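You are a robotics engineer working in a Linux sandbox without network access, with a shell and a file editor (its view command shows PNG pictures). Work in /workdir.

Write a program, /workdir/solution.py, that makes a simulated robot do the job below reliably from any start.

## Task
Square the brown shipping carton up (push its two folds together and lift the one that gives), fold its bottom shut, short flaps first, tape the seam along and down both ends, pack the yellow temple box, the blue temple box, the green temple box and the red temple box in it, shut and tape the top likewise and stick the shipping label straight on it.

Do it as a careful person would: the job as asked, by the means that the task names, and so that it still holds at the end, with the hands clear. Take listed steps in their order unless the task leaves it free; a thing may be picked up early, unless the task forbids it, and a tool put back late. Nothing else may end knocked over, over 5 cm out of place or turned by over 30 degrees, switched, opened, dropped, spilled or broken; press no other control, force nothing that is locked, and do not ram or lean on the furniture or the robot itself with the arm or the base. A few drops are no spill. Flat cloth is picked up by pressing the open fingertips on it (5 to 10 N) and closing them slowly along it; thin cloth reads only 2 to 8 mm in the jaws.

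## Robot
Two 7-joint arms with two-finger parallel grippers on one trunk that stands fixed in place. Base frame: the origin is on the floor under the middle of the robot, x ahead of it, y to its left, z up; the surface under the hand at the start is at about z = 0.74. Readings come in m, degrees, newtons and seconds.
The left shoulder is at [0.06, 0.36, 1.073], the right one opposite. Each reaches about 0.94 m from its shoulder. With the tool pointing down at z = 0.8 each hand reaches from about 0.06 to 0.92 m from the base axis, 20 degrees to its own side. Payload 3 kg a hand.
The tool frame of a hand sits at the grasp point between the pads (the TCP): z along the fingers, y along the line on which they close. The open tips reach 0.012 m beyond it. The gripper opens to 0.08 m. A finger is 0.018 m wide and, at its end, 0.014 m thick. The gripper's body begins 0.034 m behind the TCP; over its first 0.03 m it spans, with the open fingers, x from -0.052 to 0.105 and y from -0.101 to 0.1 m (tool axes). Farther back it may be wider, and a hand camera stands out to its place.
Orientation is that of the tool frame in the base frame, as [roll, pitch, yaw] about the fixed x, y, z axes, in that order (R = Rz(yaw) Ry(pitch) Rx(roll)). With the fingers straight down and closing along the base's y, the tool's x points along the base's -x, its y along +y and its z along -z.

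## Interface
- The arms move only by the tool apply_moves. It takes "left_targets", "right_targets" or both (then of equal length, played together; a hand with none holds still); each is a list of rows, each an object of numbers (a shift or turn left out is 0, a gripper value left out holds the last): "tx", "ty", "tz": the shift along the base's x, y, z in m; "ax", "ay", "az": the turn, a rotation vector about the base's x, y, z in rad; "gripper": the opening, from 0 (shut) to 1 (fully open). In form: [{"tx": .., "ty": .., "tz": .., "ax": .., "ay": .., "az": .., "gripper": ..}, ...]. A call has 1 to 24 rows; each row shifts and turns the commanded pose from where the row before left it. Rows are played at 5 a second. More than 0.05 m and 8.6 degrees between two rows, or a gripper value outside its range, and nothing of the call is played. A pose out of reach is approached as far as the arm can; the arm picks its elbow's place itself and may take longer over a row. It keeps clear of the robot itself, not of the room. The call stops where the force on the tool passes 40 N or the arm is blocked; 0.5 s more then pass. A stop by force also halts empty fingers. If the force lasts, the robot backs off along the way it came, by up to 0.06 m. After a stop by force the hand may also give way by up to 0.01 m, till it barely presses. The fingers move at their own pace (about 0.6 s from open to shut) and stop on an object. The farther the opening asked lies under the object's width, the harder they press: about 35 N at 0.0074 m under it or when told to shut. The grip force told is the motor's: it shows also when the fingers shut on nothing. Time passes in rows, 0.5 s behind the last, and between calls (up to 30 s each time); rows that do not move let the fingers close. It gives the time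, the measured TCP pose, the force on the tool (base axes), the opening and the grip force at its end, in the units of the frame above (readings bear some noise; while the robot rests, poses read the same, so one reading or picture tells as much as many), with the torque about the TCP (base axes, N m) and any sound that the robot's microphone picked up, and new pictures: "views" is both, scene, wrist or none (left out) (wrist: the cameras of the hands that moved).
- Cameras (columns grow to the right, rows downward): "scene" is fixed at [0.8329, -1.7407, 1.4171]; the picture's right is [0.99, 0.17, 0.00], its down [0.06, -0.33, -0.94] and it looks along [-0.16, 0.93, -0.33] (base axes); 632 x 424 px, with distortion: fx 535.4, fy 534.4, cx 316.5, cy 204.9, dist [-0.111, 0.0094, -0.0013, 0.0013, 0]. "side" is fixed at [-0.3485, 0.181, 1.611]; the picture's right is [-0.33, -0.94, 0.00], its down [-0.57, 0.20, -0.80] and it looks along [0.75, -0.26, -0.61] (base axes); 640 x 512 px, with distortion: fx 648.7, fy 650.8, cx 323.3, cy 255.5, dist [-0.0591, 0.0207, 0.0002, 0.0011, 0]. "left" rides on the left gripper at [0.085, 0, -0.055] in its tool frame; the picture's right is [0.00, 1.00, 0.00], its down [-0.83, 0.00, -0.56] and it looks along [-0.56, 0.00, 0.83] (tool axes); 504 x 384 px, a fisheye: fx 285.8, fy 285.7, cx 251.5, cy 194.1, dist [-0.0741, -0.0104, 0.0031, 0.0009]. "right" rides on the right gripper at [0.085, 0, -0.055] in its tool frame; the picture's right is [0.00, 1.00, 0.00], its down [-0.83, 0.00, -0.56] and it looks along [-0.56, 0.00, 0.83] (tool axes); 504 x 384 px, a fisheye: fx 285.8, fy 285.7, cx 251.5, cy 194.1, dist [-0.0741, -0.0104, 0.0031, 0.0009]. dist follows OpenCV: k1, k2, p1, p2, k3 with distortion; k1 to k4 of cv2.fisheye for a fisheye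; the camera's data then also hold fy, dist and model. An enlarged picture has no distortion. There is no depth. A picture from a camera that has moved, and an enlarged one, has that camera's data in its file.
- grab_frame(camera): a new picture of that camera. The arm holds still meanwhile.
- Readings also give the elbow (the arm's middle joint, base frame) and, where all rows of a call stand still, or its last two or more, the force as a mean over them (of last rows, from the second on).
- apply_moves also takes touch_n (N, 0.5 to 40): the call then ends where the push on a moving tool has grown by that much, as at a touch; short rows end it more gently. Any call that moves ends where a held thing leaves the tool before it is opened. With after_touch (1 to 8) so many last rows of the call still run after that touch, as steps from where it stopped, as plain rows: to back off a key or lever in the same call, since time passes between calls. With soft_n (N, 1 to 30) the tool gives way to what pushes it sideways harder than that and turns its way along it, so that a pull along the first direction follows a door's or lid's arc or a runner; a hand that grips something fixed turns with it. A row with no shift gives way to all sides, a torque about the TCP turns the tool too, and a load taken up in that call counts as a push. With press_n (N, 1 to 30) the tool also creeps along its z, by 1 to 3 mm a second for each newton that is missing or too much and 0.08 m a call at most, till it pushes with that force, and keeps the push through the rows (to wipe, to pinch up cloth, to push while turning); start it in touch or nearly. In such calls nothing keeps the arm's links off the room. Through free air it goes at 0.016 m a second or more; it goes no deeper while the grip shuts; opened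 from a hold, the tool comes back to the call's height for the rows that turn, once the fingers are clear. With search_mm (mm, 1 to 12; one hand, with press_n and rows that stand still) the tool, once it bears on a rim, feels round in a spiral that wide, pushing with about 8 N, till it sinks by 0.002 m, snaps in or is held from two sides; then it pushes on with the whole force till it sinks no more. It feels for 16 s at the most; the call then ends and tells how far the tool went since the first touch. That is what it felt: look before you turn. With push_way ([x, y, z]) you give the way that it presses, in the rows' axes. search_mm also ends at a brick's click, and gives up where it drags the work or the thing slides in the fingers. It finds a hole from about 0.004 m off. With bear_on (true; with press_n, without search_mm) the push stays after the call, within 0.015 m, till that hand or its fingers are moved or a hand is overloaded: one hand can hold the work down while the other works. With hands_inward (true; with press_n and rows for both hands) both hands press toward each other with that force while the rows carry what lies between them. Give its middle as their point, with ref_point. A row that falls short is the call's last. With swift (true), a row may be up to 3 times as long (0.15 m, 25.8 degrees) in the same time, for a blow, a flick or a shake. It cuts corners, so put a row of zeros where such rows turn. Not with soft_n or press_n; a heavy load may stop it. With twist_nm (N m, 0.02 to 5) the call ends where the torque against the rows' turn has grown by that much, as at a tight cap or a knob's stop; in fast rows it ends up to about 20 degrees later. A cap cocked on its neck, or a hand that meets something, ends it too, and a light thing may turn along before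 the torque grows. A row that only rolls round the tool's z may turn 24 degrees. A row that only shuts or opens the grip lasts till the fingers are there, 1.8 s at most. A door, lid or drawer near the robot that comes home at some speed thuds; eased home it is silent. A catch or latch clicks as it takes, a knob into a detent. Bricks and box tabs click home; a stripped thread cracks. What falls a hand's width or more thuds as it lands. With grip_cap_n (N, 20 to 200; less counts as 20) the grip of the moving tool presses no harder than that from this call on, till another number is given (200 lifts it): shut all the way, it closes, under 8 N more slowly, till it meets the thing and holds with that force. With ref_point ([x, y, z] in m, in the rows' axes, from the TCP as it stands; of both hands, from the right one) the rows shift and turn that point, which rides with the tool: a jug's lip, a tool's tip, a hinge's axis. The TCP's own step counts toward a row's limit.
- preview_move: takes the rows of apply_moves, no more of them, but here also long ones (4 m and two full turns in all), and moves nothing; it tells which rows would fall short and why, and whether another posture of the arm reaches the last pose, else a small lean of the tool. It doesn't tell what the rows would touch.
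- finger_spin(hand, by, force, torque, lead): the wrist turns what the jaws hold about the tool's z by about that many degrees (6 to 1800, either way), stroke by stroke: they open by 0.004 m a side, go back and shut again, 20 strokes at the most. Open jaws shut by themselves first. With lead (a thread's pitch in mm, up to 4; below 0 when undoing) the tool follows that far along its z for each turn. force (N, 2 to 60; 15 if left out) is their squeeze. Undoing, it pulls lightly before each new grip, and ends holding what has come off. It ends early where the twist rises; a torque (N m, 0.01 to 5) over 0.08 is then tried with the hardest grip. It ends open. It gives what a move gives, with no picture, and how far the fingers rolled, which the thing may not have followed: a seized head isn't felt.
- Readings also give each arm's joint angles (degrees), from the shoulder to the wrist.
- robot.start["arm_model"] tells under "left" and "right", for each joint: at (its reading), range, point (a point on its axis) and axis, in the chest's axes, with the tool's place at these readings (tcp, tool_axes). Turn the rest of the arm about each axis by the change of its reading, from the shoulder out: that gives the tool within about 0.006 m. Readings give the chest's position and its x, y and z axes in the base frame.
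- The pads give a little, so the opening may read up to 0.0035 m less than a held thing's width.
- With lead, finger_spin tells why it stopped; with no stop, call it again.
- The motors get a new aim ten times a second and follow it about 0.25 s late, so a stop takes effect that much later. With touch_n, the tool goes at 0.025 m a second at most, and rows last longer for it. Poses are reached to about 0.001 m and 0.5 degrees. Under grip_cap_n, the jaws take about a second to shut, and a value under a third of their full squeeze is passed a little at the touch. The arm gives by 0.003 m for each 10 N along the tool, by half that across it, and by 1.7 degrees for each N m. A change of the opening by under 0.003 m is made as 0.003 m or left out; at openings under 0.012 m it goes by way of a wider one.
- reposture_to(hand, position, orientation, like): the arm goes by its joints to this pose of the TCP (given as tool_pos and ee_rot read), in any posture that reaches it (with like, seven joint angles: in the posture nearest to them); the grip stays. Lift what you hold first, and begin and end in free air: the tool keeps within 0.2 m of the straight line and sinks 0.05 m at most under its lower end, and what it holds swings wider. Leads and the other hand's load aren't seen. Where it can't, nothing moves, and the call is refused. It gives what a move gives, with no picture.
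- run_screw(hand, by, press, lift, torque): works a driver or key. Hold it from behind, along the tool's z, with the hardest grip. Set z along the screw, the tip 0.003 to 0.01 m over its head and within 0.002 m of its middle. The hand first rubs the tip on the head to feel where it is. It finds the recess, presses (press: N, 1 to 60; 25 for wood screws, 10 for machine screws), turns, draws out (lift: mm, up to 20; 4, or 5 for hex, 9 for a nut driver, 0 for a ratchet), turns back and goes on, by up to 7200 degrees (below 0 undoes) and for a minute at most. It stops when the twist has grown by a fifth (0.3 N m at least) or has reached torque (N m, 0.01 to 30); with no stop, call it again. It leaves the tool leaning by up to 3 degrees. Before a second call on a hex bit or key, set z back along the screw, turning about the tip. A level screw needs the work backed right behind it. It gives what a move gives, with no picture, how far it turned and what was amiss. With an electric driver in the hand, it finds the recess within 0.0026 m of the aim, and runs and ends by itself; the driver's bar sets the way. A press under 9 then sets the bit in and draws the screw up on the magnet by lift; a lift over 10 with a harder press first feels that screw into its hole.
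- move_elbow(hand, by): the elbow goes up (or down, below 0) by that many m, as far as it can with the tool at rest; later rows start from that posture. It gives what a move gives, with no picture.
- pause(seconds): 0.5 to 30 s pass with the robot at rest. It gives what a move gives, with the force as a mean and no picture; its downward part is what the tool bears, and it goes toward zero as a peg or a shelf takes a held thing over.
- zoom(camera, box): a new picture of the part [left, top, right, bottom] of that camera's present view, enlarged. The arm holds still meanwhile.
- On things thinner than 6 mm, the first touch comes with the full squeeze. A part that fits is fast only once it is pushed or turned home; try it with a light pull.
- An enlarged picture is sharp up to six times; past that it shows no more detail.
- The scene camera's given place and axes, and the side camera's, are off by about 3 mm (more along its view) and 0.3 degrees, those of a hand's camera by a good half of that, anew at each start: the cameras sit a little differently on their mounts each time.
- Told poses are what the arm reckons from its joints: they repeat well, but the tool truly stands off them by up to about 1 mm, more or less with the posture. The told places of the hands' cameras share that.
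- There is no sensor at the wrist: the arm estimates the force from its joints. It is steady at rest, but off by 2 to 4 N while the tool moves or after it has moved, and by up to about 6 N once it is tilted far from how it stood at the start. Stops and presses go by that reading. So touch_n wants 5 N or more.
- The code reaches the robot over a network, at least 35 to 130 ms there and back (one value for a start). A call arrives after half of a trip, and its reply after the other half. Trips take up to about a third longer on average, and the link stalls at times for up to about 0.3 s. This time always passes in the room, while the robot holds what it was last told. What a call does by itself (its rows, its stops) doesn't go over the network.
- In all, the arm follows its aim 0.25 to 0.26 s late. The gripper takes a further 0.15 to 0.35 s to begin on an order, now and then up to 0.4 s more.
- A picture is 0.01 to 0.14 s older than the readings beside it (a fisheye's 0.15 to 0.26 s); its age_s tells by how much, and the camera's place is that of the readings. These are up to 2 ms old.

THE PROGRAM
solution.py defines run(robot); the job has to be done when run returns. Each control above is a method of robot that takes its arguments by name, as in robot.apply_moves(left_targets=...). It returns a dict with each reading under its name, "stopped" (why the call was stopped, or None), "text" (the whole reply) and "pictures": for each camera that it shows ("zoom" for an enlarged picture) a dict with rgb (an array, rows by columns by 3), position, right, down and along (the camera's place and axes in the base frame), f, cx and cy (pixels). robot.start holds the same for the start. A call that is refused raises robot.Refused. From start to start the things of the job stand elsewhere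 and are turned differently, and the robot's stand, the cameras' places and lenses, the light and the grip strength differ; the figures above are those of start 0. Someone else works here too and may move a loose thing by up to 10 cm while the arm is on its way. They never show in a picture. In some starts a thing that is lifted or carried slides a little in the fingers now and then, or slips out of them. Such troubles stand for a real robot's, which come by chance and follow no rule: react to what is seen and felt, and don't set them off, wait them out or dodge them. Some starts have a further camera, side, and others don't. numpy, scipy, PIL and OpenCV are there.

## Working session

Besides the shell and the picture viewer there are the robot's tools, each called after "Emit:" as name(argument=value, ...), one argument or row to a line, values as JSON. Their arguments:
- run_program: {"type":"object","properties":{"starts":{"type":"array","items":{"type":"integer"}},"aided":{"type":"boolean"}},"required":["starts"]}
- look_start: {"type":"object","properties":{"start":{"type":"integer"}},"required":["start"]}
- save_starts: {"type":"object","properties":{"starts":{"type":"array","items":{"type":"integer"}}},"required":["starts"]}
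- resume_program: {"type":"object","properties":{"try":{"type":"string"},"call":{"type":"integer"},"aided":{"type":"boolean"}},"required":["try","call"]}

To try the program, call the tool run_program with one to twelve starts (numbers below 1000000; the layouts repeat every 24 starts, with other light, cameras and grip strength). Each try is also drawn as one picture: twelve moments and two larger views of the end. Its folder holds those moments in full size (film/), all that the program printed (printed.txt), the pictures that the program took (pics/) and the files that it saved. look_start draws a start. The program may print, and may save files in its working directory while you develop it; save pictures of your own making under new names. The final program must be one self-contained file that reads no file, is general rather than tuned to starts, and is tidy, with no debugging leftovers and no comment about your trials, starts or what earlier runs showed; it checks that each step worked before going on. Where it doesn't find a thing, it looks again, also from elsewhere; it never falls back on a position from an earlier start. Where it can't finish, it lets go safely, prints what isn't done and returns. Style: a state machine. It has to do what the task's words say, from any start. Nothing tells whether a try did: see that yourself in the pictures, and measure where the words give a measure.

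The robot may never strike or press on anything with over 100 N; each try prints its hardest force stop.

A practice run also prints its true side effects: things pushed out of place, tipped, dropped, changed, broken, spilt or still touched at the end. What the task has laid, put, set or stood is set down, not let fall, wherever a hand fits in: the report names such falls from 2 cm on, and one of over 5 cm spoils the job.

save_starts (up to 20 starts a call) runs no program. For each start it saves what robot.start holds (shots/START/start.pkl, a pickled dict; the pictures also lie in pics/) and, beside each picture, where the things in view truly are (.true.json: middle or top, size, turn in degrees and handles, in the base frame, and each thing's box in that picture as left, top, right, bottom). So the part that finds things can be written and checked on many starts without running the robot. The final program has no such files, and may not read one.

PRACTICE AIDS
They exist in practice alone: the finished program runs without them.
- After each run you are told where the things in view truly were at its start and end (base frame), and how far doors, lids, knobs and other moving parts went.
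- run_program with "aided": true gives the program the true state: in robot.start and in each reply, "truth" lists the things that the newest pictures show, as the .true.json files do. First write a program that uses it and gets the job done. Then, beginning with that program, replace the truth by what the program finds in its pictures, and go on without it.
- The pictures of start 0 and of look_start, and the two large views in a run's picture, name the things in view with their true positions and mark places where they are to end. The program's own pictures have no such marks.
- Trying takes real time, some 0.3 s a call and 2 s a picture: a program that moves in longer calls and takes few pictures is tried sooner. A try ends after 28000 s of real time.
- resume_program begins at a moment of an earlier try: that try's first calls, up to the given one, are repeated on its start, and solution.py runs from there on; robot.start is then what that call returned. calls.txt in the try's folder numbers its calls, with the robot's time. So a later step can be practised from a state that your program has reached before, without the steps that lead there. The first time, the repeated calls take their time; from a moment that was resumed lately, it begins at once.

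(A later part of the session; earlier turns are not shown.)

```bash
cd /workdir && cat src/10_geometry.py src/20_models.py src/30_vision.py src/40_arms.py
```

```text
"""Erect, tape, pack, seal and label a shipping carton with two arms.

The job is a state machine (class Job). Everything is found with the hand cameras, by fitting
the outlines of simple solid models to the colours in the pictures. Units: m, degrees, N.
"""
import collections
import contextlib
import functools
import itertools
import re

import cv2
import numpy as np
from scipy.spatial.transform import Rotation

TABLE_Z = 0.74
SHOULDER = {"left": np.array([0.06, 0.36, 1.073]), "right": np.array([0.06, -0.36, 1.073])}
OTHER = {"left": "right", "right": "left"}


class Trouble(Exception):
    """A step did not go as it should."""


# ---------------------------------------------------------------- geometry

X, Y, Z = EYE = np.eye(3)


def vec(*values):
    return np.array(values, float)


def unit(v):
    return v / np.linalg.norm(v)


def sin(degrees):
    return np.sin(np.radians(degrees))


def cos(degrees):
    return np.cos(np.radians(degrees))


def bearing(v):
    return np.degrees(np.arctan2(v[1], v[0]))


def wrap(angle, period=360):
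    return (angle + period / 2) % period - period / 2


def rot(axis, degrees):
    k = np.array([[0, -axis[2], axis[1]], [axis[2], 0, -axis[0]], [-axis[1], axis[0], 0]])
    return EYE + sin(degrees) * k + (1 - cos(degrees)) * k @ k


def aim(yaw, pitch=0, roll=0):
    """Tool axes: fingers down, leaning by pitch toward yaw and by roll to the left of it.
    The hand camera is on the side away from yaw."""
    return rot(Z, yaw) @ rot(Y, -pitch) @ rot(X, roll) @ np.diag([-1.0, 1.0, -1.0])


class Pose:
    """A place and an orientation. Called with local coordinates, it gives the parent's."""

    def __init__(self, p=(0, 0, 0), R=EYE):
        self.p, self.R = np.array(p, float), R

    def __call__(self, *point):
        return np.asarray(point if len(point) == 3 else point[0], float) @ self.R.T + self.p

    def __matmul__(self, inner):
        return Pose(self(inner.p), self.R @ inner.R)

    def local(self, points):
        return (np.asarray(points) - self.p) @ self.R

    def inverse(self):
        return Pose(-self.p @ self.R, self.R.T)

    def at(self, x, y, z, R=EYE, point=(0, 0, 0)):
        """The pose with the local axes R whose own `point` lies at the local place x, y, z."""
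        return self @ Pose(vec(x, y, z) - R @ point, R)

    def moved(self, shift):
        return Pose(self.p + shift, self.R)

    @property
    def yaw(self):
        return bearing(self.R[:, 0])


def on_table(x, y, yaw, height=0.0):
    return Pose((x, y, TABLE_Z + height), rot(Z, yaw))


def turn_between(a, b):
    return Rotation.from_matrix(b.R @ a.R.T).as_rotvec()


def between(a, b, share):
    return Pose(a.p + share * (b.p - a.p), Rotation.from_rotvec(share * turn_between(a, b)).as_matrix() @ a.R)


CORNERS = np.array(list(itertools.product((0, 1), repeat=3)))


class Block:
    """A cuboid from low to high in the axes of a pose."""

    def __init__(self, pose, low, high):
        self.pose, self.low, self.high = pose, np.array(low, float), np.array(high, float)

    def corners(self):
        return self.pose(self.low + CORNERS * (self.high - self.low))

    def distance(self, points):
        """Signed distance of the nearest of the points; below 0 is inside."""
        p = self.pose.local(points)
        d = np.maximum(self.low - p, p - self.high)
        return (np.linalg.norm(np.maximum(d, 0), axis=1) + np.minimum(d.max(axis=1), 0)).min()

    def skin(self, spacing=0.012):
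        counts = np.ceil((self.high - self.low) / spacing).astype(int) + 1
        grid = np.array(list(itertools.product(*[np.linspace(0, 1, n) for n in counts])))
        return self.pose(self.low + grid[((grid == 0) | (grid == 1)).any(axis=1)] * (self.high - self.low))


def cylinder(pose, x, y, radius, half):
    return pose([(x + radius * cos(a), y + radius * sin(a), z) for a in range(0, 360, 15) for z in (-half, half)])


# ---------------------------------------------------------------- models

TIP = vec(0, 0, 0.012)             # the end of the fingers, in tool axes
HEEL = vec(0.009, 0, 0.012)        # its edge on the camera's side
TOE = vec(-0.009, 0, 0.012)        # its other edge
FINGER = 0.0135                    # a fingertip's thickness
CAMERA = vec(0.085, 0, -0.055)
STROKE = 0.08


def hand_blocks(pose, opening):
    blocks = [Block(pose, (-0.03, -0.101, -0.107), (0.03, 0.101, -0.035)),
              Block(pose, (-0.052, -0.03, -0.081), (-0.03, 0.03, -0.044)),
              Block(pose, (0.03, -0.015, -0.083), (0.112, 0.015, -0.048)),
              Block(pose, (-0.045, -0.045, -0.26), (0.045, 0.045, -0.107))]
    for side in (pose, pose.at(0, 0, 0, rot(Z, 180))):
        blocks += [Block(side, (-0.009, opening / 2, -0.012), (0.009, opening / 2 + FINGER, 0.012)),
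                   Block(side, (-0.009, opening / 2, -0.035), (0.009, opening / 2 + 0.026, -0.012))]
    return blocks


@functools.cache
def hand_skin(opening):
    return np.vstack([block.skin() for block in hand_blocks(Pose(), opening)])


def slack(hand, pose):
    """How much farther the arm could stretch toward this pose of its tool."""
    flange = pose(0, 0, -0.207) - SHOULDER[hand]
    along = flange @ pose.R[:, 2]
    return 0.70 - np.hypot(along, np.sqrt(max(flange @ flange - along ** 2, 0)) - 0.088)


def wrist_spin(pose):
    """How far the right hand, fingers down, is turned from the middle of its wrist's range."""
    return wrap(bearing(-pose.R[:, 0]) - bearing(pose.p - SHOULDER["right"]) - 45)


def within_reach(hand, pose, margin=0.015):
    """The pose, drawn toward the shoulder as far as the arm needs it."""
    return pose.moved(unit((SHOULDER[hand] - pose.p) * (1, 1, 0)) * max(margin - slack(hand, pose), 0))


def looking_at(target, distance, R):
    """The tool pose with the axes R whose camera has the target amid its free view."""
    return Pose(target - R @ (CAMERA + distance * vec(-sin(20), 0, cos(20))), R)


def clearance(points, obstacles):
    return min(block.distance(points) for block in obstacles)


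# The carton's axes: x along the seam to the right, y away from the robot, z up.
LONG, SHORT = 0.240, 0.170         # inside
WALL, FLAP, BOARD = 0.101, 0.086, 0.0035
INSET = 0.004                      # the short flaps' creases lie this far inside the long ones'
AXIS = 0.075                       # the carton is turned over about an axis this far from its bottom


def tube(pose, shear=90, upper=(0, 0, 0, 0), lower=(0, 0, 0, 0)):
    """The carton's boards around a pose in the middle of its walls. The flaps' angles count
    inward from straight and are listed for the near, right, far and left wall."""
    a, b = X * LONG / 2, vec(cos(shear), sin(shear), 0) * SHORT / 2
    ring = [-a - b, a - b, a + b, -a + b]
    boards = []
    for i in range(4):
        start, side = ring[i], ring[(i + 1) % 4] - ring[i]
        wall = pose.at(*start, rot(Z, bearing(side)))
        length, half = np.linalg.norm(side), WALL / 2 - INSET * (i % 2)
        boards.append(Block(wall, (0, -BOARD, -half), (length, 0, half)))
        for sign, fold in ((1, upper[i]), (-1, lower[i])):
            crease = wall.at(0, -BOARD / 2, sign * half, rot(X, 90 - sign * (90 + fold)))
            boards.append(Block(crease, (0.002, -BOARD / 2, 0), (length - 0.002, BOARD / 2, FLAP)))
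    return boards


def lying_carton(pose, shear):
    """The carton on its long wall, whose middle is the pose, with the bottom flaps to the robot."""
    return tube(pose.at(SHORT / 2 * cos(shear), 0, BOARD + SHORT / 2 * sin(shear), rot(X, 90)), shear)


class Carton:
    """The standing carton: on its top flaps with the bottom up, or upright on its shut bottom."""

    def __init__(self, pose, upright, shear=90, flaps=(0, 0, 0, 0)):
        self.pose, self.upright, self.shear, self.flaps = pose, upright, shear, np.array(flaps, float)
        self.waist = WALL / 2 + (BOARD if upright else FLAP)
        self.crease = self.waist + WALL / 2
        self.top = self.crease + BOARD / 2

    def boards(self):
        return tube(self.pose.at(0, 0, self.waist), self.shear, self.flaps, [90 * self.upright] * 4)


BOX = vec(0.116, 0.042, 0.034)
BOX_POSTURES = (BOX, BOX[[0, 2, 1]])
PACKING_PITCH = -7                 # leaning so, the hand fits the carton and its wrist clears the flaps
PACKING_ORDER = ("yellow", "blue", "green", "red")


def box_block(pose, size=BOX):
    return Block(pose, size * (-0.5, -0.5, 0), size * (0.5, 0.5, 1))


def box_grip(block, end=0, offset=0.002, pitch=PACKING_PITCH):
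    return block.pose.at(0, 0, 0, rot(Z, end)).at(offset, 0, block.high[2] - 0.006, aim(0, pitch))


# The tape gun's axes: x along the handle toward the head, z up as it lies; from the handle's middle.
GUN_HEIGHT = 0.029
ROLLER, ROLLER_RADIUS = vec(0.235, -0.0325, 0), 0.012
GUN_MIDDLE = vec(0.094, 0.018, 0)
GUN_PIVOT = vec(0.16, 0.03, 0)     # it turns about this point when its handle is pushed sideways
GUN_GRIP = Pose((0.045, 0, 0.004), aim(180, -29))    # here the handle's end bears on the hand's body
ROLLER_BITE = 0.0033               # pressed this far, the arm's give bears on the roller with 6 N or more
END = LONG / 2 + BOARD             # the seam's ends


def gun_shapes(pose):
    return [Block(pose, (-0.06, -0.011, -0.016), (0.065, 0.011, 0.016)).corners(),
            cylinder(pose, 0.130, 0.027, 0.0535, 0.024)]


def gun_red_shapes(pose):
    """The rounded handle and the face of the roll's hub."""
    rounding = [(0.0619 + 0.0077 * cos(t), side * (0.0032 + 0.0077 * cos(t)), 0.0051 + 0.0077 * sin(t))
                for t in (0, 30, 60, 90) for side in (-1, 1)]
    return [pose(rounding + [(-0.06, y, z) for _, y, z in rounding]),
            cylinder(pose.at(0, 0, 0.0229), 0.1315, 0.0268, 0.0364, 0)]


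def gun_blocks(pose):
    return [Block(pose, (-0.06, -0.011, -0.03), (0.08, 0.011, 0.016)),
            Block(pose, (0.075, -0.045, -0.03), (0.25, 0.081, 0.028))]


LABEL = vec(0.114, 0.076, 0.0)
FEEDER_TOP = 0.075


def feeder_blocks(label):
    """The feeder and the label on it. The label's x runs along it, away from the free end."""
    return [Block(label, (-0.035, -0.06, -FEEDER_TOP), (0.085, 0.06, 0.002)),
            Block(label, -LABEL / 2 - Z * 0.004, LABEL / 2 + Z * 0.002)]


def pinching(label, x, z):
    """The right hand with one fingertip over the other, x from a label's free end and z above it."""
    return label.at(x - LABEL[0] / 2, 0, z, rot(Z, -90) @ aim(0, 0, 45) @ rot(Z, 180), TIP)


def corners_of(blocks):
    return [block.corners() for block in blocks]


# ---------------------------------------------------------------- vision

FINGER_ROW, BODY_ROW = 252, 360    # the hand's own fingers and its body show below these rows

# A colour is a range of hues and a saturation, in logarithmic chroma against the robot's white.
COLOURS = {"brown": (36, 70, 0.40), "yellow": (71, 100, 0.90), "green": (130, 175, 0.62),
           "blue": (195, 240, 0.58), "red": (-2, 22, 0.85), "orange": (22, 74, 1.02)}


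def white_of(picture):
    """The colour of the hand's white body, which fills the bottom of its camera's picture."""
    return np.median(picture["rgb"][-12:-2, 200:300].reshape(-1, 3), axis=0)


class Shot:
    """A picture of a hand camera, with the solids that may hide things in it."""

    def __init__(self, picture, white, hiding=(), last_row=FINGER_ROW):
        self.picture, self.white, self.hiding, self.last_row = picture, white, list(hiding), last_row
        self.pose = Pose(picture["position"], np.column_stack([picture[k] for k in ("right", "down", "along")]))

    def colours_at(self, points):
        """The picture at a grid of points in space, and where it shows them."""
        cam, c = self.picture, self.pose.local(points)
        radius = np.hypot(c[..., 0], c[..., 1]) + 1e-12
        angle = np.arctan2(radius, c[..., 2])
        scale = angle * np.polyval([*cam["dist"][::-1], 1], angle ** 2) / radius
        u = (cam["cx"] + cam["f"] * scale * c[..., 0]).astype(np.float32)
        v = (cam["cy"] + cam["fy"] * scale * c[..., 1]).astype(np.float32)
        rgb = cv2.GaussianBlur(cam["rgb"].astype(np.float32), (0, 0), 0.7)
        shown = ((u > 1) & (u < rgb.shape[1] - 2) & (v > 1) & (v < self.last_row)
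                 & (np.hypot(u - cam["cx"], v - cam["cy"]) < 0.505 * rgb.shape[1]))
        return cv2.remap(rgb, u, v, cv2.INTER_LINEAR), shown


class Patch:
    """Part of a shot, resampled at a grid of points in space."""

    def __init__(self, shot, points):
        self.points = points
        rgb, self.shown = shot.colours_at(points)
        level = np.log((rgb + 4) / (shot.white + 4))
        self.warm, self.yellowish = level[..., 0] - level[..., 1], level[..., 1] - level[..., 2]
        self.hue = np.degrees(np.arctan2(self.yellowish, self.warm))
        self.saturation = np.hypot(self.warm, self.yellowish)
        self.light = (rgb / shot.white).max(axis=-1)

    def evidence(self, colour):
        """From 1 where the colour shows to -1 where it does not; 0 where that can't be told."""
        low, high, full = COLOURS[colour]
        fits = np.abs(wrap(self.hue - (low + high) / 2)) < (high - low) / 2
        weight = np.clip(4 * self.saturation / full - 2, -1, 1)
        weight = np.where(fits, weight * (self.saturation < 1.8 * full), np.where(weight < 0, -1.0, -0.5))
        return (weight * np.clip(self.light / 0.08 - 1, 0, 1) * self.shown).astype(np.float32)

    def blobs(self, mask):
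        """The pixels of each connected part of a mask, largest first."""
        mask = cv2.morphologyEx(mask.astype(np.uint8), cv2.MORPH_OPEN, np.ones((2, 2), np.uint8))
        count, labels, stats, _ = cv2.connectedComponentsWithStats(mask)
        return [labels == i for i in sorted(range(1, count), key=lambda i: -stats[i, cv2.CC_STAT_AREA])[:8]]


class Plan(Patch):
    """A shot laid onto a level plane around a place."""
    CELL = 0.002

    def __init__(self, shot, middle, half):
        steps = np.arange(-half, half, self.CELL)
        x, y = np.meshgrid(steps, steps)
        super().__init__(shot, middle + np.dstack([x, y, 0 * x]))

    def rectangles(self, mask):
        """For each blob: its middle, its long side's bearing, its length and its width."""
        for blob in self.blobs(mask):
            middle, size, angle = cv2.minAreaRect(self.points[blob][:, :2].astype(np.float32))
            yield np.array(middle), angle + 90 * (size[1] > size[0]), max(size), min(size)


class View(Patch):
    """A shot as a pinhole camera would take it that is aimed at a ball in space."""
    SIZE = 560

    def __init__(self, shot, middle, radius, rim=0.0):
        along = unit(middle - shot.pose.p)
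        right = unit(np.cross(shot.pose.R[:, 1], along))
        self.pose = Pose(shot.pose.p, np.column_stack([right, np.cross(along, right), along]))
        self.focal = self.SIZE / 2 / np.tan(np.arcsin(min(radius / np.linalg.norm(middle - shot.pose.p), 0.85)))
        self.enlarged = self.focal / shot.picture["f"]
        self.zoom = shot.picture["f"] / np.linalg.norm(middle - shot.pose.p)      # camera pixels in a metre
< truncated lines 379-411 >
...nlarged + 0.5) + 1,) * 2)


def hull_of(masks):
    hull = np.zeros(masks[0].shape, np.uint8)
    cv2.fillConvexPoly(hull, cv2.convexHull(cv2.findNonZero(np.any(masks, axis=0).astype(np.uint8))), 1)
    return hull > 0


def fit(sights, model, guess, spread, pull=0.0, rounds=22):
    """The numbers for which the model's outline covers the most evidence in the sights, which are
    pairs of a view and its evidence; `pull` holds each number to its guess. It also gives how well
    the two sides of the outline agree with the evidence, from -1 to 1."""
    guess, spread = np.array(guess, float), np.array(spread, float)

    def gain(step):
        shapes, total = model(guess + step * spread), 0.0
        for view, weight in sights:
            mask = view.outline(shapes)
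            total += cv2.mean(weight, mask)[0] * cv2.countNonZero(mask)
        return total - np.sum(pull * step ** 2)

    random = np.random.default_rng(0)
    n = len(guess)
    mean, cov, best = np.zeros(n), np.eye(n), (gain(np.zeros(n)), np.zeros(n))
    for _ in range(rounds + 2 * n):
        steps = random.multivariate_normal(mean, cov, 16 + 4 * n)
        gains = np.array([gain(step) for step in steps])
        elite = steps[np.argsort(-gains)[:len(steps) // 4]]
        cov = 0.5 * cov + 0.5 * (elite - mean).T @ (elite - mean) / len(elite)
        mean = elite.mean(axis=0)
        best = max(best, (gains.max(), elite[0]), key=lambda pair: pair[0])
    numbers = guess + best[1] * spread
    return numbers, agreement(sights, model(numbers))


def agreement(sights, shapes):
    """The lesser of how well a band inside and one outside the outline's blur fit the evidence."""
    inner, outer, pixels = [], [], 0
    for view, weight in sights:
        mask, near, far = view.outline(shapes), view.brush(view.blur), view.brush(view.blur + 3)
        inner.append(weight[(cv2.erode(mask, near) > cv2.erode(mask, far)) & view.shown])
        outer.append(-weight[(cv2.dilate(mask, near) < cv2.dilate(mask, far)) & view.shown])
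        pixels += min(len(inner[-1]), len(outer[-1])) / view.enlarged ** 2
    return min(np.concatenate(inner).mean(), np.concatenate(outer).mean()) if pixels > 150 else -1.0


def carton_sights(shots, middle, radius):
    views = [View(shot, middle, radius, BOARD) for shot in shots]      # the board's cut edges are dark
    return [(view, view.evidence("brown")) for view in views]


def find_flat_carton(shot, near):
    plan = Plan(shot, vec(*near[:2], TABLE_Z + 0.006), 0.6)
    for middle, angle, length, width in plan.rectangles(plan.evidence("brown") > 0.3):
        if length > 0.3 and width > 0.18:
            yaw = bearing(middle) - 45 + wrap(angle - bearing(middle) + 45, 180)
            guess = on_table(*middle, yaw)
            sights = carton_sights([shot], guess.p, 0.3)
            found, score = fit(sights, lambda q: corners_of(lying_carton(on_table(*q), 2)),
                               (*guess(-SHORT / 2, 0, 0)[:2], yaw), (0.02, 0.02, 5))
            if score > 0.45:
                return on_table(*found)
    return None


def find_table(shot, carton):
    """A pose on the table's front edge, before the flat carton, with x along the edge."""
    plan = Plan(shot, carton(0.085, -0.1, 0), 0.4)
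    place = carton.local(plan.points)
    plain = plan.shown & (plan.saturation < 0.25) & (plan.light > 0.15)
    tint = cv2.GaussianBlur(plan.warm - plan.yellowish, (0, 0), 1.5)
    beside = plain & (np.abs(place[..., 1]) < 0.05) & (np.abs(np.abs(place[..., 0] - 0.085) - 0.23) < 0.02)
    if not beside.any():
        return None
    weight = np.where(np.abs(tint - np.median(tint[beside])) < 0.08, 1, -1)
    use = plain & (np.abs(place[..., 0] - 0.085) < 0.33) & (place[..., 1] < 0.05)
    points, weight, best = plan.points[use] - carton.p, weight[use], (0, 0, 0)
    for yaw in carton.yaw + np.arange(-25, 25, 0.5):
        depth = points @ rot(Z, yaw)[:, 1]
        order = np.argsort(-depth)
        total = np.cumsum(weight[order])
        best = max(best, (total.max(), yaw, depth[order[total.argmax()]]))
    count, yaw, depth = best
    return on_table(*carton.p[:2], yaw).at(0, depth, 0) if count > 1500 and depth < -0.05 else None


def find_label(shot, near, reach, height, yaw):
    """The white label at a height over the table, with its x within 90 degrees of yaw."""
    plan = Plan(shot, vec(*near[:2], TABLE_Z + height), reach)
    for level in (0.8, 0.68, 0.92, 0.56):
        white = ((plan.light > level) & (plan.saturation < 0.18) & plan.shown).astype(np.uint8)
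        for middle, angle, length, width in plan.rectangles(cv2.morphologyEx(white, cv2.MORPH_CLOSE, np.ones((3, 3)))):
            if abs(length - LABEL[0]) > 0.02 or not -0.012 < width - LABEL[1] < 0.03:
                continue
            guess = on_table(*middle, yaw + wrap(angle - yaw, 180), height)
            view = View(shot, guess.p, 0.11)
            weight = np.clip((view.light - level) / 0.12, -1, 1)
            weight = (np.where(view.saturation < 0.2, weight, -1) * view.shown).astype(np.float32)
            weight[view.outline([guess((CORNERS - 0.5) * LABEL * 0.85)]) > 0] = 1
            found, score = fit([(view, weight)], lambda q: [on_table(*q, height)((CORNERS - 0.5) * LABEL)],
                               (*middle, guess.yaw), (0.006, 0.006, 4), rounds=14)
            if score > 0.45:
                return on_table(*found, height)
    return None


def label_sights(shot, carton):
    """Before the carton's top, the label is what has no colour."""
    top = carton.pose.at(0, 0, carton.top)
    view = View(shot, top(0, 0, 0.02), 0.16)
    view.shown &= view.outline([top((CORNERS - 0.5) * (LONG, SHORT, 0))]) > 0
    return [(view, -np.maximum(view.evidence("brown"), view.evidence("orange")))]


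def bare_length(shots, carton):
    """How much of the tape's way over the carton shows no tape, which is more saturated than the board."""
    y, way = np.meshgrid(np.arange(-0.06, 0.061, 0.002), np.arange(-0.155, 0.156, 0.01))
    points = carton.pose(np.dstack([np.clip(way, -END, END), y, carton.top - np.maximum(np.abs(way) - END, 0)]))
    taped = np.zeros(len(way), bool)
    for shot in shots:
        patch = Patch(shot, points)
        middle, sides = (np.median(patch.saturation[:, part], axis=1) for part in (np.abs(y[0]) < 0.013, np.abs(y[0]) > 0.037))
        facing = (np.abs(way[:, 0]) < END) | (way[:, 0] * carton.pose.local(shot.pose.p)[0] > 0)
        taped |= facing & (middle > sides + 0.15)
    return 0.01 * np.sum(~taped)


def find_box(shot, colour, near, reach, postures=BOX_POSTURES):
    """The box of this colour on the table, as a block, on whichever face it rests. The search
    starts from each patch of the colour, and from the pose `near`."""
    plan, results = Plan(shot, near(0, 0, 0.03), reach), []
    rims = cv2.dilate((plan.evidence(colour) > 0.2).astype(np.uint8), np.ones((3, 3), np.uint8))
    guesses = [on_table(*middle, angle) for middle, angle, length, width in plan.rectangles(rims)
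               if 0.05 < length < 0.22 and 0.02 < width < 0.12]
    if rims.any() and all(np.linalg.norm(guess.p - near.p) > 0.02 for guess in guesses):
        guesses.append(near)
    for guess in guesses:
        view = View(shot, guess(0, 0, 0.02), 0.12)
        sights = [(view, view.filled(view.evidence(colour), [box_block(guess, BOX + 0.02).corners()]))]
        for size in postures:
            found, score = fit(sights, lambda q: [box_block(on_table(*q), size).corners()],
                               (*guess.p[:2], guess.yaw), (0.012, 0.012, 12), pull=30, rounds=12)
            block = box_block(on_table(*found), size)
            away = np.linalg.norm(block.pose.p - near.p)
            if score > 0.55 and view.shown[view.outline([block.corners()]) > 0].mean() > (0.6 if away < 0.012 else 0.85):
                results.append((score + 0.04 * (size is BOX) - 0.5 * away, block))
    return max(results, key=lambda result: result[0])[1] if results else None


def gun_sights(shot, gun):
    view = View(shot, gun(0.07, 0, 0), 0.18)
    return [(view, np.maximum(view.evidence("red"), view.evidence("orange")))]


def find_gun(shot, near, reach):
    plan = Plan(shot, vec(*near[:2], TABLE_Z + 0.04), reach)
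    mask = np.maximum(plan.evidence("red"), plan.evidence("orange")) > 0.3
    for blob in plan.blobs(cv2.dilate(mask.astype(np.uint8), np.ones((7, 7), np.uint8))):
        blob &= mask
        orange, red = blob & (plan.hue > 45), blob & (plan.hue < 22)
        if min(orange.sum(), red.sum()) * plan.CELL ** 2 < 0.001:
            continue
        roll = plan.points[orange].mean(axis=0)
        away = plan.points[red] - roll
        handle = away[np.linalg.norm(away, axis=1) > 0.08]
        if len(handle) < 50:
            continue
        guess = on_table(*roll[:2], bearing(-handle.mean(axis=0)) - 12, GUN_HEIGHT).at(-0.13, -0.027, 0)
        found, score = fit(gun_sights(shot, guess), lambda q: gun_shapes(on_table(*q, GUN_HEIGHT)),
                           (*guess.p[:2], guess.yaw), (0.015, 0.015, 6))
        if score > 0.4:
            return on_table(*found, GUN_HEIGHT)
    return None


# ---------------------------------------------------------------- the arms

class Arms:
    """The robot's controls, by poses instead of rows."""

    def __init__(self, robot):
        self.robot, self.now, self.sounds = robot, dict(robot.start), ""
        self.target = {hand: self.pose(hand) for hand in SHOULDER}
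        self.white = {hand: white_of(robot.start["pictures"][hand]) for hand in SHOULDER}

    def call(self, control, **arguments):
        try:
            reply = getattr(self.robot, control)(**arguments)
        except self.robot.Refused as refusal:
            raise Trouble(f"the robot refused {control}: {refusal}") from None
        self.now.update(reply)
        self.sounds += f" {reply.get('heard') or ''}"
        return reply

    def pose(self, hand):
        R = Rotation.from_euler("xyz", self.now[hand + "_ee_rot"], degrees=True).as_matrix()
        return Pose(self.now[hand + "_tool_pos"], R)

    def force(self, hand):
        return np.array(self.now[hand + "_ft_force"])

    def opening(self, hand):
        return self.now[hand + "_width"]

    def joints(self, hand):
        return self.now[hand + "_joint angles"]

    def holds_board(self, hand):
        return 0.0015 < self.opening(hand) < 0.009

    def listen(self):
        """What the microphone picked up since it was last asked."""
        sounds, self.sounds = self.sounds, ""
        return sounds

    def move(self, step=0.04, turn=7.0, rest=0, jaws=None, left=None, right=None, leeway=0.003, **options):
        """Lead the hands through their poses, both in step, by at most `step` and `turn` a row.
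        `jaws` gives openings to take on the way, `leeway` how far a row may be out of reach.
        True if a touch that was asked for ended it."""
        paths = {hand: path if isinstance(path, list) else [path]
                 for hand, path in (("left", left), ("right", right)) if path is not None}
        rows, at = {hand: [] for hand in paths}, dict(self.target)
        for i in range(max(map(len, paths.values()))):
            goals = {hand: path[min(i, len(path) - 1)] for hand, path in paths.items()}
            legs = {hand: np.r_[goal.p - at[hand].p, turn_between(at[hand], goal)] for hand, goal in goals.items()}
            count = int(max(max(np.linalg.norm(leg[:3]) / step, np.degrees(np.linalg.norm(leg[3:])) / turn)
                            for leg in legs.values()) * 0.9999) + 1
            for hand, leg in legs.items():
                row = dict(zip(("tx", "ty", "tz", "ax", "ay", "az"), map(float, leg / count)))
                rows[hand] += [dict(row) for _ in range(count)]
            at.update(goals)
        for hand in paths:
            rows[hand] += [{"tx": 0.0} for _ in range(rest)]
            if jaws and hand in jaws:
                rows[hand][0]["gripper"] = float(np.clip(jaws[hand] / STROKE, 0, 1))
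        total, misses = len(next(iter(rows.values()))), []
        for first in range(0, total, 24):
            reply = self.call("apply_moves", **{f"{h}_targets": rows[h][first:first + 24] for h in rows}, **options)
            misses += [max(float(metres), float(degrees) * 0.001) for metres, degrees in
                       re.findall(r"short by ([\d.]+) m and ([\d.]+) degrees", reply["text"])]
            if reply["stopped"] or max(misses, default=0) > leeway:
                self.settle(*paths)
                if "touch_n" in options and "changed" in (reply["stopped"] or ""):
                    return True
                raise Trouble(reply["stopped"] or "a pose is out of reach")
        self.target = at
        if misses:
            self.settle(*paths)
        return False

    def settle(self, *hands):
        """Go on from where the hands truly are."""
        self.target.update({hand: self.pose(hand) for hand in hands})

    def fly(self, **arguments):
        """A move that ends in free air."""
        self.move(leeway=0.03, **arguments)
        self.settle(*[hand for hand in SHOULDER if arguments.get(hand) is not None
                      and np.linalg.norm(self.pose(hand).p - self.target[hand].p) > 0.003])

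    def grip(self, **openings):
        """Set the jaws, and wait till they are there."""
        self.call("apply_moves", **{f"{hand}_targets": [{"gripper": float(np.clip(opening / STROKE, 0, 1))}]
                                    for hand, opening in openings.items()})

    def reposture(self, hand, pose, like, halvings=2):
        """Go by the joints to a pose; where the robot finds no way, by way of a pose halfway."""
        angles = Rotation.from_matrix(pose.R).as_euler("xyz", degrees=True)
        try:
            reply = self.call("reposture_to", hand=hand, position=pose.p.tolist(), orientation=angles.tolist(),
                              like=[float(angle) for angle in like])
        except Trouble:
            if not halvings:
                raise
            halfway = between(self.pose(hand), pose, 0.5).moved(Z * 0.03)
            self.reposture(hand, halfway, np.add(self.joints(hand), like) / 2, halvings - 1)
            return self.reposture(hand, pose, like, halvings - 1)
        self.settle(hand)
        if reply["stopped"]:
            raise Trouble(reply["stopped"])
        self.target[hand] = pose

    def shot(self, hand, last_row=FINGER_ROW):
        picture = self.call("grab_frame", camera=hand)["pictures"][hand]
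        other = self.pose(OTHER[hand])
        hiding = [Block(b.pose, b.low - 0.008, b.high + 0.008).corners()
                  for b in hand_blocks(other, self.opening(OTHER[hand]))]
        joints = (other(0, 0, -0.2), np.array(self.now[OTHER[hand] + "_elbow"]))
        hiding.append(np.vstack([joint + (CORNERS - 0.5) * 0.17 for joint in joints]))
        return Shot(picture, self.white[hand], hiding, last_row)
```

```bash
cd /workdir && cat src/50_job.py; sed -n 14,26p runs/076_start0/log.txt | cut -c1-330
```

```text
# ---------------------------------------------------------------- the job

STEPS = ("square the carton", "fold its bottom", "tape its bottom", "pack the boxes", "fold its top", "tape its top",
         "put the tape gun back", "stick the label on straight")
PARKED = {"left": Pose((0.30, 0.26, 1.14), aim(-45)), "right": Pose((0.50, -0.50, 1.12), aim(20))}
PARKED_POSTURE = {"left": (23, -57, 0, 155, 0, 82, -22), "right": (-17, -17, 0, 130, 0, 67, -38)}
NEAR, RIGHT, FAR, LEFT = range(4)
UNBENT = (0.3, 0.3, 0.3, 0.3)                   # how far flaps that were never folded may lean
SHUT = (1, 0, 1, 0)                             # and how far those that are held or taped shut
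TAKING_GUN = (10, 66, -35, 65, 75, 48, 95)      # a posture of the right arm


def ramp(x, start, end):
    return float(np.clip((x - start) / (end - start), 0, 1))


def require(condition, complaint):
    if not condition:
        raise Trouble(complaint)


class Job:
    """Each state is a method that does one step, checks it and names the next state."""

    def __init__(self, robot):
        self.arms, self.to_do = Arms(robot), list(STEPS)
        self.table = self.flat = self.carton = self.label = self.gun = None
        self.gun_home = self.gun_place = None
        self.shear, self.boxes, self.held, self.slot, self.roomy = 2, {}, None, 0.0, True
        self.grip, self.depth, self.bite, self.since_rip, self.taped, self.strips = None, 0.0, ROLLER_BITE, [], False, 0
        self.clamped = self.label_held = False

    def done(self, step):
        self.to_do = [other for other in self.to_do if other != step]

    def park(self, *hands):
        """Bring hands that are in free air to rest beside the work, with the elbows up."""
        for hand in hands:
            self.arms.reposture(hand, PARKED[hand], PARKED_POSTURE[hand])

    # ---- looking

    def obstacles(self, but=None):
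        """The loose things on the table, the feeder and the stand of the packing leaflet."""
        stand = self.table.at(self.table.local(SHOULDER["left"])[0] + 0.66, 0.338, 0, rot(X, -16))
        return ([block for colour, block in self.boxes.items() if colour != but]
                + feeder_blocks(self.label) + gun_blocks(self.gun) + [Block(stand, (0, 0, 0), (0.55, 0.1, 0.37))])

    def survey(self):
        """Find the flat carton, the table's edge, the tape gun, the label and the boxes."""
        arms, boxes = self.arms, {}
        flat = table = gun = label = None
        for dx, dy in ((0, 0), (0.06, -0.06), (-0.06, -0.04), (0.0, 0.08)):
            arms.fly(right=Pose((0.62 + dx, -0.36 + dy, TABLE_Z + 0.45), aim(45, -5)),
                     left=Pose((0.39 + dx, 0.03 + dy / 2, TABLE_Z + 0.36), aim(-45)), rest=1)
            right, left = arms.shot("right"), arms.shot("left")
            flat = flat or find_flat_carton(right, right.pose.p)
            if flat is None:
                continue
            table = table or find_table(right, flat)
            gun = gun or find_gun(right, flat(0.42, 0, 0), 0.35)
            for shot in (left, right):
                label = label or find_label(shot, flat(-0.25, 0.2, 0), 0.3, FEEDER_TOP, flat.yaw + 90)
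                for colour in PACKING_ORDER:
                    boxes[colour] = boxes.get(colour) or find_box(shot, colour, flat.at(-0.2, 0, 0), 0.38, postures=[BOX])
            if table and gun and label and all(boxes.values()):
                self.flat, self.table, self.label, self.boxes = flat, table, label, boxes
                self.gun = self.gun_home = gun
                return "open_tube"
        raise Trouble("not all the things of the job can be seen")

    def take_viewpoints(self, middle):
        """Both hands look at a point: the right one from the front, the left one from the left."""
        yaw = self.table.yaw
        self.arms.fly(right=looking_at(middle, 0.42, aim(yaw + 80, 5)),
                      left=looking_at(middle, 0.46, aim(yaw, 25)), rest=1)
        return [self.arms.shot(hand) for hand in SHOULDER]

    def see_lying(self, shots, spread=0.012):
        sights = carton_sights(shots, self.flat(0.08, 0, 0.03), 0.29)
        found, score = fit(sights, lambda q: corners_of(lying_carton(on_table(*q[:3]), abs(q[3]))),
                           (*self.flat.p[:2], self.flat.yaw, self.shear), (spread, spread, 3, 2 + self.shear / 3))
        require(score > 0.5, "the lying carton is not where it was")
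        self.flat, self.shear = on_table(*found[:3]), abs(found[3]) if abs(found[3]) > 4.5 else 2

    def see_carton(self, shots=None, spread=0.012, shear=1.0, flaps=(3, 3, 3, 3)):
        """Measure the standing carton, starting from what is expected of it."""
        old = self.carton
        shots = shots or self.take_viewpoints(old.pose(0, 0, old.crease - 0.02))

        def carton(q):
            return Carton(on_table(*q[:3]), old.upright, q[3], q[4:])

        sights = carton_sights(shots, old.pose(0, 0, old.waist + 0.02), 0.25 + spread)
        for widen in (1, 3):
            found, score = fit(sights, lambda q: corners_of(carton(q).boards()),
                               (*old.pose.p[:2], old.pose.yaw, old.shear, *old.flaps),
                               (spread * widen, spread * widen, 3 * widen, shear, *flaps),
                               pull=vec(0, 0, 0, 40, 40, 40, 40, 40))
            if score > 0.5:
                self.carton = carton(found)
                return self.carton
        raise Trouble("the standing carton is not where it was")

    # ---- erecting the carton

    def squeeze_poses(self, y, shear, give=0.0):
        """Both hands at the folds of the lying carton while it is opened to a shear. Late in the
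        stroke the left fold is lifted too, so that the rising wall clears the left hand."""
        late = ramp(shear, 35, 70)
        tilt = 9.5 * late
        left = self.flat.at(LONG * (0.5 - cos(tilt)) - 0.001, y, LONG * sin(tilt) + 0.005,
                            aim(0, 28 * late), TOE - Z * 0.004)
        right = self.flat.at(LONG / 2 + SHORT * cos(shear - tilt) + BOARD * sin(shear) + give, y,
                             BOARD + SHORT * sin(shear - tilt),
                             aim(0, 16 - 14 * late, 6 - 6 * late), HEEL - Z * 0.0055)
        return left, right

    def open_tube(self):
        """Push the two folds together and lift the one that gives."""
        arms, skin, others = self.arms, hand_skin(0), self.obstacles()

        def room(y):
            poses = [pose.moved(self.flat.R[:, 0] * shift) for shear in (2, 50, 84)
                     for pose, shift in zip(self.squeeze_poses(y, shear), (-0.005, 0.008))]
            return min(min(clearance(pose(skin), others) for pose in poses), 0.012) - 0.05 * abs(y + 0.01)

        for _ in range(3):
            planned, y = self.flat, max(np.arange(-0.035, 0.036, 0.005), key=room)
            left, right = self.squeeze_poses(y, self.shear)
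            along = self.flat.R[:, 0]
            arms.fly(left=left.moved(Z * 0.13), right=right.moved(Z * 0.13), jaws={"left": 0, "right": 0}, rest=1)
            self.see_lying([arms.shot(hand) for hand in SHOULDER])
            if np.linalg.norm(self.flat.p - planned.p) < 0.01:
                break
        left, right = self.squeeze_poses(y, self.shear)
        arms.move(left=[left.moved(Z * z - along * 0.005) for z in (0.05, 0.012)],
                  right=[right.moved(Z * z + along * 0.007) for z in (0.05, 0.012)], step=0.02)
        arms.move(left=[left.moved(-along * 0.005), left], right=right.moved(along * 0.007), step=0.002)
        free = arms.force("right") - arms.force("left")
        for give in np.arange(-0.003, -0.02, -0.002):
            arms.move(right=right.moved(along * give), step=0.002)
            if (arms.force("right") - arms.force("left") - free) @ along > 18:
                break
        stroke = [self.squeeze_poses(y, s, give + 0.005 * ramp(s, 20, 50))
                  for s in (5, 10, 20, 35, 45, 55, 65, 75, 84, 70, 55, 45)]
        left, right = map(list, zip(*stroke))
        left.append(left[-1].moved(Z * 0.01 - along * 0.008))
        right += [self.squeeze_poses(y, s, give + more)[1] for s, more in ((35, 0.016), (28, 0.032))]
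        arms.move(left=left[:9], right=right[:9], step=0.009, turn=3)
        arms.move(left=left[9:], right=right[9:], step=0.012, turn=4)
        arms.fly(left=left[-1].moved(Z * 0.16 - along * 0.01), right=right[-1].moved(Z * 0.14 + along * 0.02))
        self.shear = 32
        self.see_lying(self.take_viewpoints(self.flat(0.075, 0, 0.04)))
        require(self.shear > 17, "the carton did not stay open")
        return "stand_up"

    def stand_up(self):
        """Pinch the upper bottom flap and swing the carton onto its top flaps."""
        arms, flat = self.arms, self.flat
        x, height = SHORT / 2 * cos(self.shear) + 0.015, 1.5 * BOARD + SHORT * sin(self.shear)
        half = WALL / 2 + FLAP
        length = 2 * half - 0.011
        middle_y = np.clip(flat.local(self.table(self.table.local(flat(x, 0, 0))[0], 0.15, 0))[1], -0.09, 0.06)

        def holding(y, z, pitch):
            return flat.at(x, y, z, aim(0, 0, 90 - pitch))

        pitch = next(p for p in range(28, 50, 2) if height + 0.035 * sin(p) - 0.101 * cos(p) > 0.008 or p == 48)
        pinch = holding(half - length, height, pitch)
        back = -flat.R[:, 1]
        arms.fly(right=flat.at(x, -0.2, 0.26, aim(0, 0, 20)), jaws={"right": 0.036})
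        arms.reposture("right", pinch.moved(back * 0.06 + Z * 0.07), (-50, 25, 35, 134, 95, 36, -60))
        arms.move(right=[pinch.moved(back * 0.045 + Z * 0.012), pinch], step=0.015)
        foot = middle_y - SHORT / 2 * sin(self.shear)
        swing = [holding(half + (foot - half) * ramp(t, 24, 90) - length * cos(t) + height * sin(t),
                         length * sin(t) + height * cos(t) + 0.012 * ramp(t, 8, 60), max(pitch, t))
                 for t in (8, 16, 24, 35, 45, 60, 75, 90)]
        arms.grip(right=0.015)      # shut at once, the slanting jaws would crease the flap
        arms.move(right=swing[:3], step=0.012)
        arms.grip(right=0)
        require(arms.holds_board("right"), "the flap is not in the jaws")
        arms.move(right=swing[3:], step=0.025, turn=5)
        arms.move(right=swing[-1].moved(-Z * 0.010), step=0.004)
        arms.grip(right=0.036)
        arms.fly(right=swing[-1].moved(Z * 0.07))
        self.carton = Carton(flat.at(x - 0.015, middle_y, 0), False, self.shear + 7)
        self.see_carton(shear=6)
        return "square"

    def work_poses(self):
        """Places for folding and taping, the best for both hands' reach first."""
        start = self.table.local(SHOULDER["left"])[0] + 0.81
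        return [self.table.at(start + shift, 0.133, 0, rot(Z, -15)) for shift in np.arange(0, 0.12, 0.01)]

    def work_pose(self):
        outline = Block(Pose(), (-LONG / 2, -SHORT / 2, 0), (LONG / 2, SHORT / 2, 0.03)).skin()
        poses = self.work_poses()
        return next((pose for pose in poses if clearance(pose(outline), self.obstacles()) > 0.018), poses[-1])

    def square(self):
        """Take both short flaps and bend the carton past square, so that it springs back to it."""
        arms, carton, goal = self.arms, self.carton, self.work_pose()
        rim = carton.crease - INSET + FLAP

        def holding(pose, shear, z, offset):
            across = vec(cos(shear), sin(shear), 0)
            half = vec(LONG / 2 + BOARD / 2 * sin(shear), -BOARD / 2 * cos(shear), 0) - 0.01 * across
            middle = Z * (rim - 0.005 + z) - offset * across
            return pose.at(*(middle - half), aim(shear - 180, -19)), pose.at(*(middle + half), aim(shear, 10))

        offset = next(e for e in np.arange(0, 0.06, 0.01)
                      if slack("left", holding(carton.pose, carton.shear, 0.045, e)[0]) > 0.012 or e > 0.045)
        aloft = self.work_poses()[0].at(-offset, 0.01, 0)

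        def holding_between(a, b, share, shear, z=0.045):
            pose = on_table(*(a.p + share * (b.p - a.p))[:2], a.yaw + share * wrap(b.yaw - a.yaw))
            return holding(pose, shear, z, offset)

        left, right = holding(carton.pose, carton.shear, 0, offset)
        over = left.moved(Z * 0.05 - left.R[:, 2] * 0.03)
        arms.fly(left=[Pose(over.p + Z * 0.05 - self.table.R[:, 0] * 0.15, aim(self.table.yaw - 80)), over],
                 right=[right.moved(Z * 0.12 + self.table.R[:, 0] * 0.03), right.moved(Z * 0.06)],
                 jaws={"left": 0.034, "right": 0.034})
        arms.move(left=[left.moved(Z * 0.03), left], right=[right.moved(Z * 0.03), right], step=0.015)
        arms.grip(left=0, right=0)
        require(all(map(arms.holds_board, SHOULDER)), "a short flap is not in the jaws")
        path = [holding_between(carton.pose, aloft, ramp(s, carton.shear, 90), s)
                for s in np.linspace(carton.shear, 137, 12)]
        path += [holding_between(aloft, goal, ramp(s, 115, 88), s) for s in (125, 110, 98, 88)]
        path += [holding(goal, 88, z, offset) for z in (0.008, 0)]
        left, right = map(list, zip(*path))
        arms.move(left=left, right=right, step=0.015, turn=5)
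        arms.grip(left=0.034, right=0.034)
        arms.fly(left=left[-1].moved(Z * 0.06), right=right[-1].moved(Z * 0.06))
        arms.fly(left=Pose(left[-1].p + Z * 0.12 - self.table.R[:, 0] * 0.12, aim(self.table.yaw - 60)),
                 right=right[-1].moved(Z * 0.18))
        self.carton = Carton(goal, False, 88)
        require(self.see_carton(shear=4).shear > 80, "the carton is not square")
        self.done("square the carton")
        return "fold_short_flaps"

    # ---- folding

    def fold_short_flaps(self):
        """Lead each short flap in by its rim, so far that it stays nearly shut."""
        arms = self.arms
        for side, flap in ((1, RIGHT), (-1, LEFT)):
            carton = self.carton
            if carton.flaps[flap] > 62:
                continue

            def pressing(angle):
                reach, out = (FLAP - 0.002, 0.008) if angle <= 90 else (0.059, -FINGER)
                return carton.pose.at(side * (LONG / 2 + 0.0015 - reach * sin(angle) + out), y,
                                      carton.crease - INSET + reach * cos(angle) + 0.002 * sin(angle), aim(90, -12), TIP)

            first = carton.flaps[flap]
            y = 0.017 + FLAP / 2 * (sin(carton.flaps[NEAR]) - sin(carton.flaps[FAR]))      # between the long flaps
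            arms.fly(left=PARKED["left"], right=pressing(first).moved(Z * (0.12 - FLAP * cos(first))),
                     jaws={"right": 0}, rest=1)
            arms.move(right=[pressing(first).moved(Z * 0.008), pressing(first)], step=0.006)
            arms.move(right=[pressing(a) for a in (8, 16, 24, 35, 45) if a > first] or pressing(first), step=0.009)
            require(not arms.move(right=[pressing(a) for a in (55, 65, 78, 90) if a > first], step=0.005, touch_n=13),
                    "the hand does not pass between the long flaps")
            arms.move(right=[pressing(a) for a in (100, 110, 120, 130, 134 if carton.upright else 138)], step=0.005, touch_n=12)
            arms.move(right=arms.target["right"].moved(Z * 0.07), step=0.015)
            arms.fly(right=pressing(90).moved(Z * 0.14))
            carton.flaps[flap] = 72
            self.see_carton(flaps=[10 if i == flap else 3 for i in range(4)])
            require(self.carton.flaps[flap] > 62, "a short flap did not stay down")
        return "fold_long_flaps"

    def fold_long_flaps(self):
        """Hold the short flaps down, fold the long ones over them and keep the seam shut."""
        arms, carton = self.arms, self.carton
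        at, crease, hinge = carton.pose.at, carton.crease, SHORT / 2 + BOARD / 2

        def pushing_far(angle):
            return at(-0.102, hinge - 0.058 * sin(angle) + 0.002 * cos(angle) + FINGER,
                      crease + 0.058 * cos(angle) + 0.002 * sin(angle), aim(0, 55), HEEL)

        def pressing_near(angle):
            return at(0.03, (FLAP - 0.002) * sin(angle) - hinge - 0.004,
                      crease + (FLAP - 0.002) * cos(angle) + 0.002 * sin(angle), aim(90), TIP)

        lean, hold = min(carton.flaps[FAR], 0) - 12, at(0, -0.04, crease - 0.006, aim(90), TIP)
        arms.fly(right=hold.moved(Z * 0.125), left=at(-0.26, 0.06, crease + 0.15, aim(0, 45)),
                 jaws={"right": STROKE, "left": 0}, rest=1)
        arms.move(right=hold.moved(Z * 0.04), step=0.02)
        arms.move(right=hold, step=0.008)
        arms.move(left=[pushing_far(lean).moved(carton.pose.R @ vec(-0.068, 0, 0.022)), pushing_far(lean)], step=0.025)
        arms.move(left=[pushing_far(a) for a in (0, 10, 20, 30, 45, 60, 75, 90)]
                  + [at(-0.102, 0.0425, crease - 0.0025, aim(0, 55), HEEL)], step=0.008)
        require(arms.force("left")[2] < 20, "the far flap does not go down")
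        arms.fly(right=hold.moved(Z * 0.125), step=0.03)
        arms.move(right=[pressing_near(0).moved(Z * 0.035), pressing_near(0).moved(Z * 0.008)],
                  jaws={"right": 0}, step=0.015, rest=2)
        arms.move(right=[pressing_near(a) for a in (0, 8, 16, 24, 35, 45, 55, 65, 78, 90)]
                  + [at(0.03, 0, crease - 0.001, aim(90), TIP)], step=0.007)
        arms.move(left=[at(-0.102, 0.04, crease + 0.028, aim(0, 55), HEEL), self.holding_seam(0.03)],
                  jaws={"left": 0.048}, step=0.015, rest=2)
        arms.move(left=self.holding_seam(-0.008), step=0.007)
        arms.move(right=at(0.04, 0, crease + 0.06, aim(90)))
        carton.flaps[:], self.taped, self.strips = 90, False, 0
        self.see_shut_carton()
        self.done("fold its top" if carton.upright else "fold its bottom")
        return "find_gun_home"

    def see_shut_carton(self):
        """Measure the shut carton with the right hand alone; the left one may be holding it."""
        pose = self.carton.pose
        self.arms.fly(right=looking_at(pose(0.04, 0, self.carton.crease), 0.3, aim(pose.yaw + 90, 20)), rest=1)
        self.see_carton([self.arms.shot("right")], spread=0.006, flaps=SHUT)

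    def holding_seam(self, height):
        """The left hand's open fingers on both long flaps, at their left end."""
        return self.carton.pose.at(-0.1, 0, self.carton.crease + height, aim(0, 50), HEEL)

    def holds_seam(self):
        return np.linalg.norm(self.arms.pose("left").p - self.holding_seam(0).p) < 0.02
14 apply_moves t=30.7 l[470 -199 772] F[-0 -0 0] w0.0 q[46 47 8 97 -17 30 32] r[837 -446 831] F[0 1 -0] w0.0 q[1 52 -9 81 8 31 23]    | Lw21  
15 apply_moves t=32.3 l[461 -194 933] F[-1 1 -1] w0.0 q[43 29 13 102 -13 43 29] r[854 -458 970] F[0 0 -2] w0.0 q[0 44 -10 74 7 46 23]    | Lw21  
16 apply_moves t=35.2 l[504 -135 1091] F[-2 0 0] w0.0 q[34 9 15 113 -6 34 8] r[593 -344 1112] F[1 0 -2] w0.0 q[0 -6 1 121 3 62 -36]    | Lw21  
17 grab_frame t=None     | Lw21  
18 grab_frame t=None     | Lw21  
19 apply_moves t=40.3 r[568 -470 999] F[2 3 -2] w35.9 q[-9 -2 -8 134 27 45 -1]    | Lw21  
20 reposture_to t=42.2 r[576 -459 877] F[3 3 -2] w35.9 q[-48 19 27 133 72 45 -50]    | Lw21  
21 apply_moves t=44.4 r[610 -408 806] F[3 2 -3] w35.9 q[-42 33 29 126 78 35 -56]    | Lw21  
22 apply_moves t=45.6 r[610 -408 806] F[3 2 -3] w16.2 q[-42 33 29 126 79 36 -57]    | Kb-3 Lw18  
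23 apply_moves t=47.1 r[621 -392 859] F[2 3 -3] w15.1 q[-41 26 30 128 77 37 -49]  stopped in row 6 (right hand): the held thing left the tool; the commanded pose is now the measured one  | Kb-3 Lw29  
24 apply_moves t=50.5 l[495 -126 1128] F[-0 -0 0] w0.0 q[33 4 16 113 -4 38 6] r[607 -412 1098] F[3 5 -4] w14.9 q[-44 -6 26 129 65 60 -21]    | Lw17  
25 reposture_to t=53.0 l[300 260 1140] F[-1 -0 1] w0.0 q[23 -57 0 154 -0 82 -22]    | Lw17  
26 reposture_to t=55.3 r[500 -500 1120] F[-0 1 -1] w14.9 q[-18 -17 0 130 -0 67 -38]    | Lw17  
```

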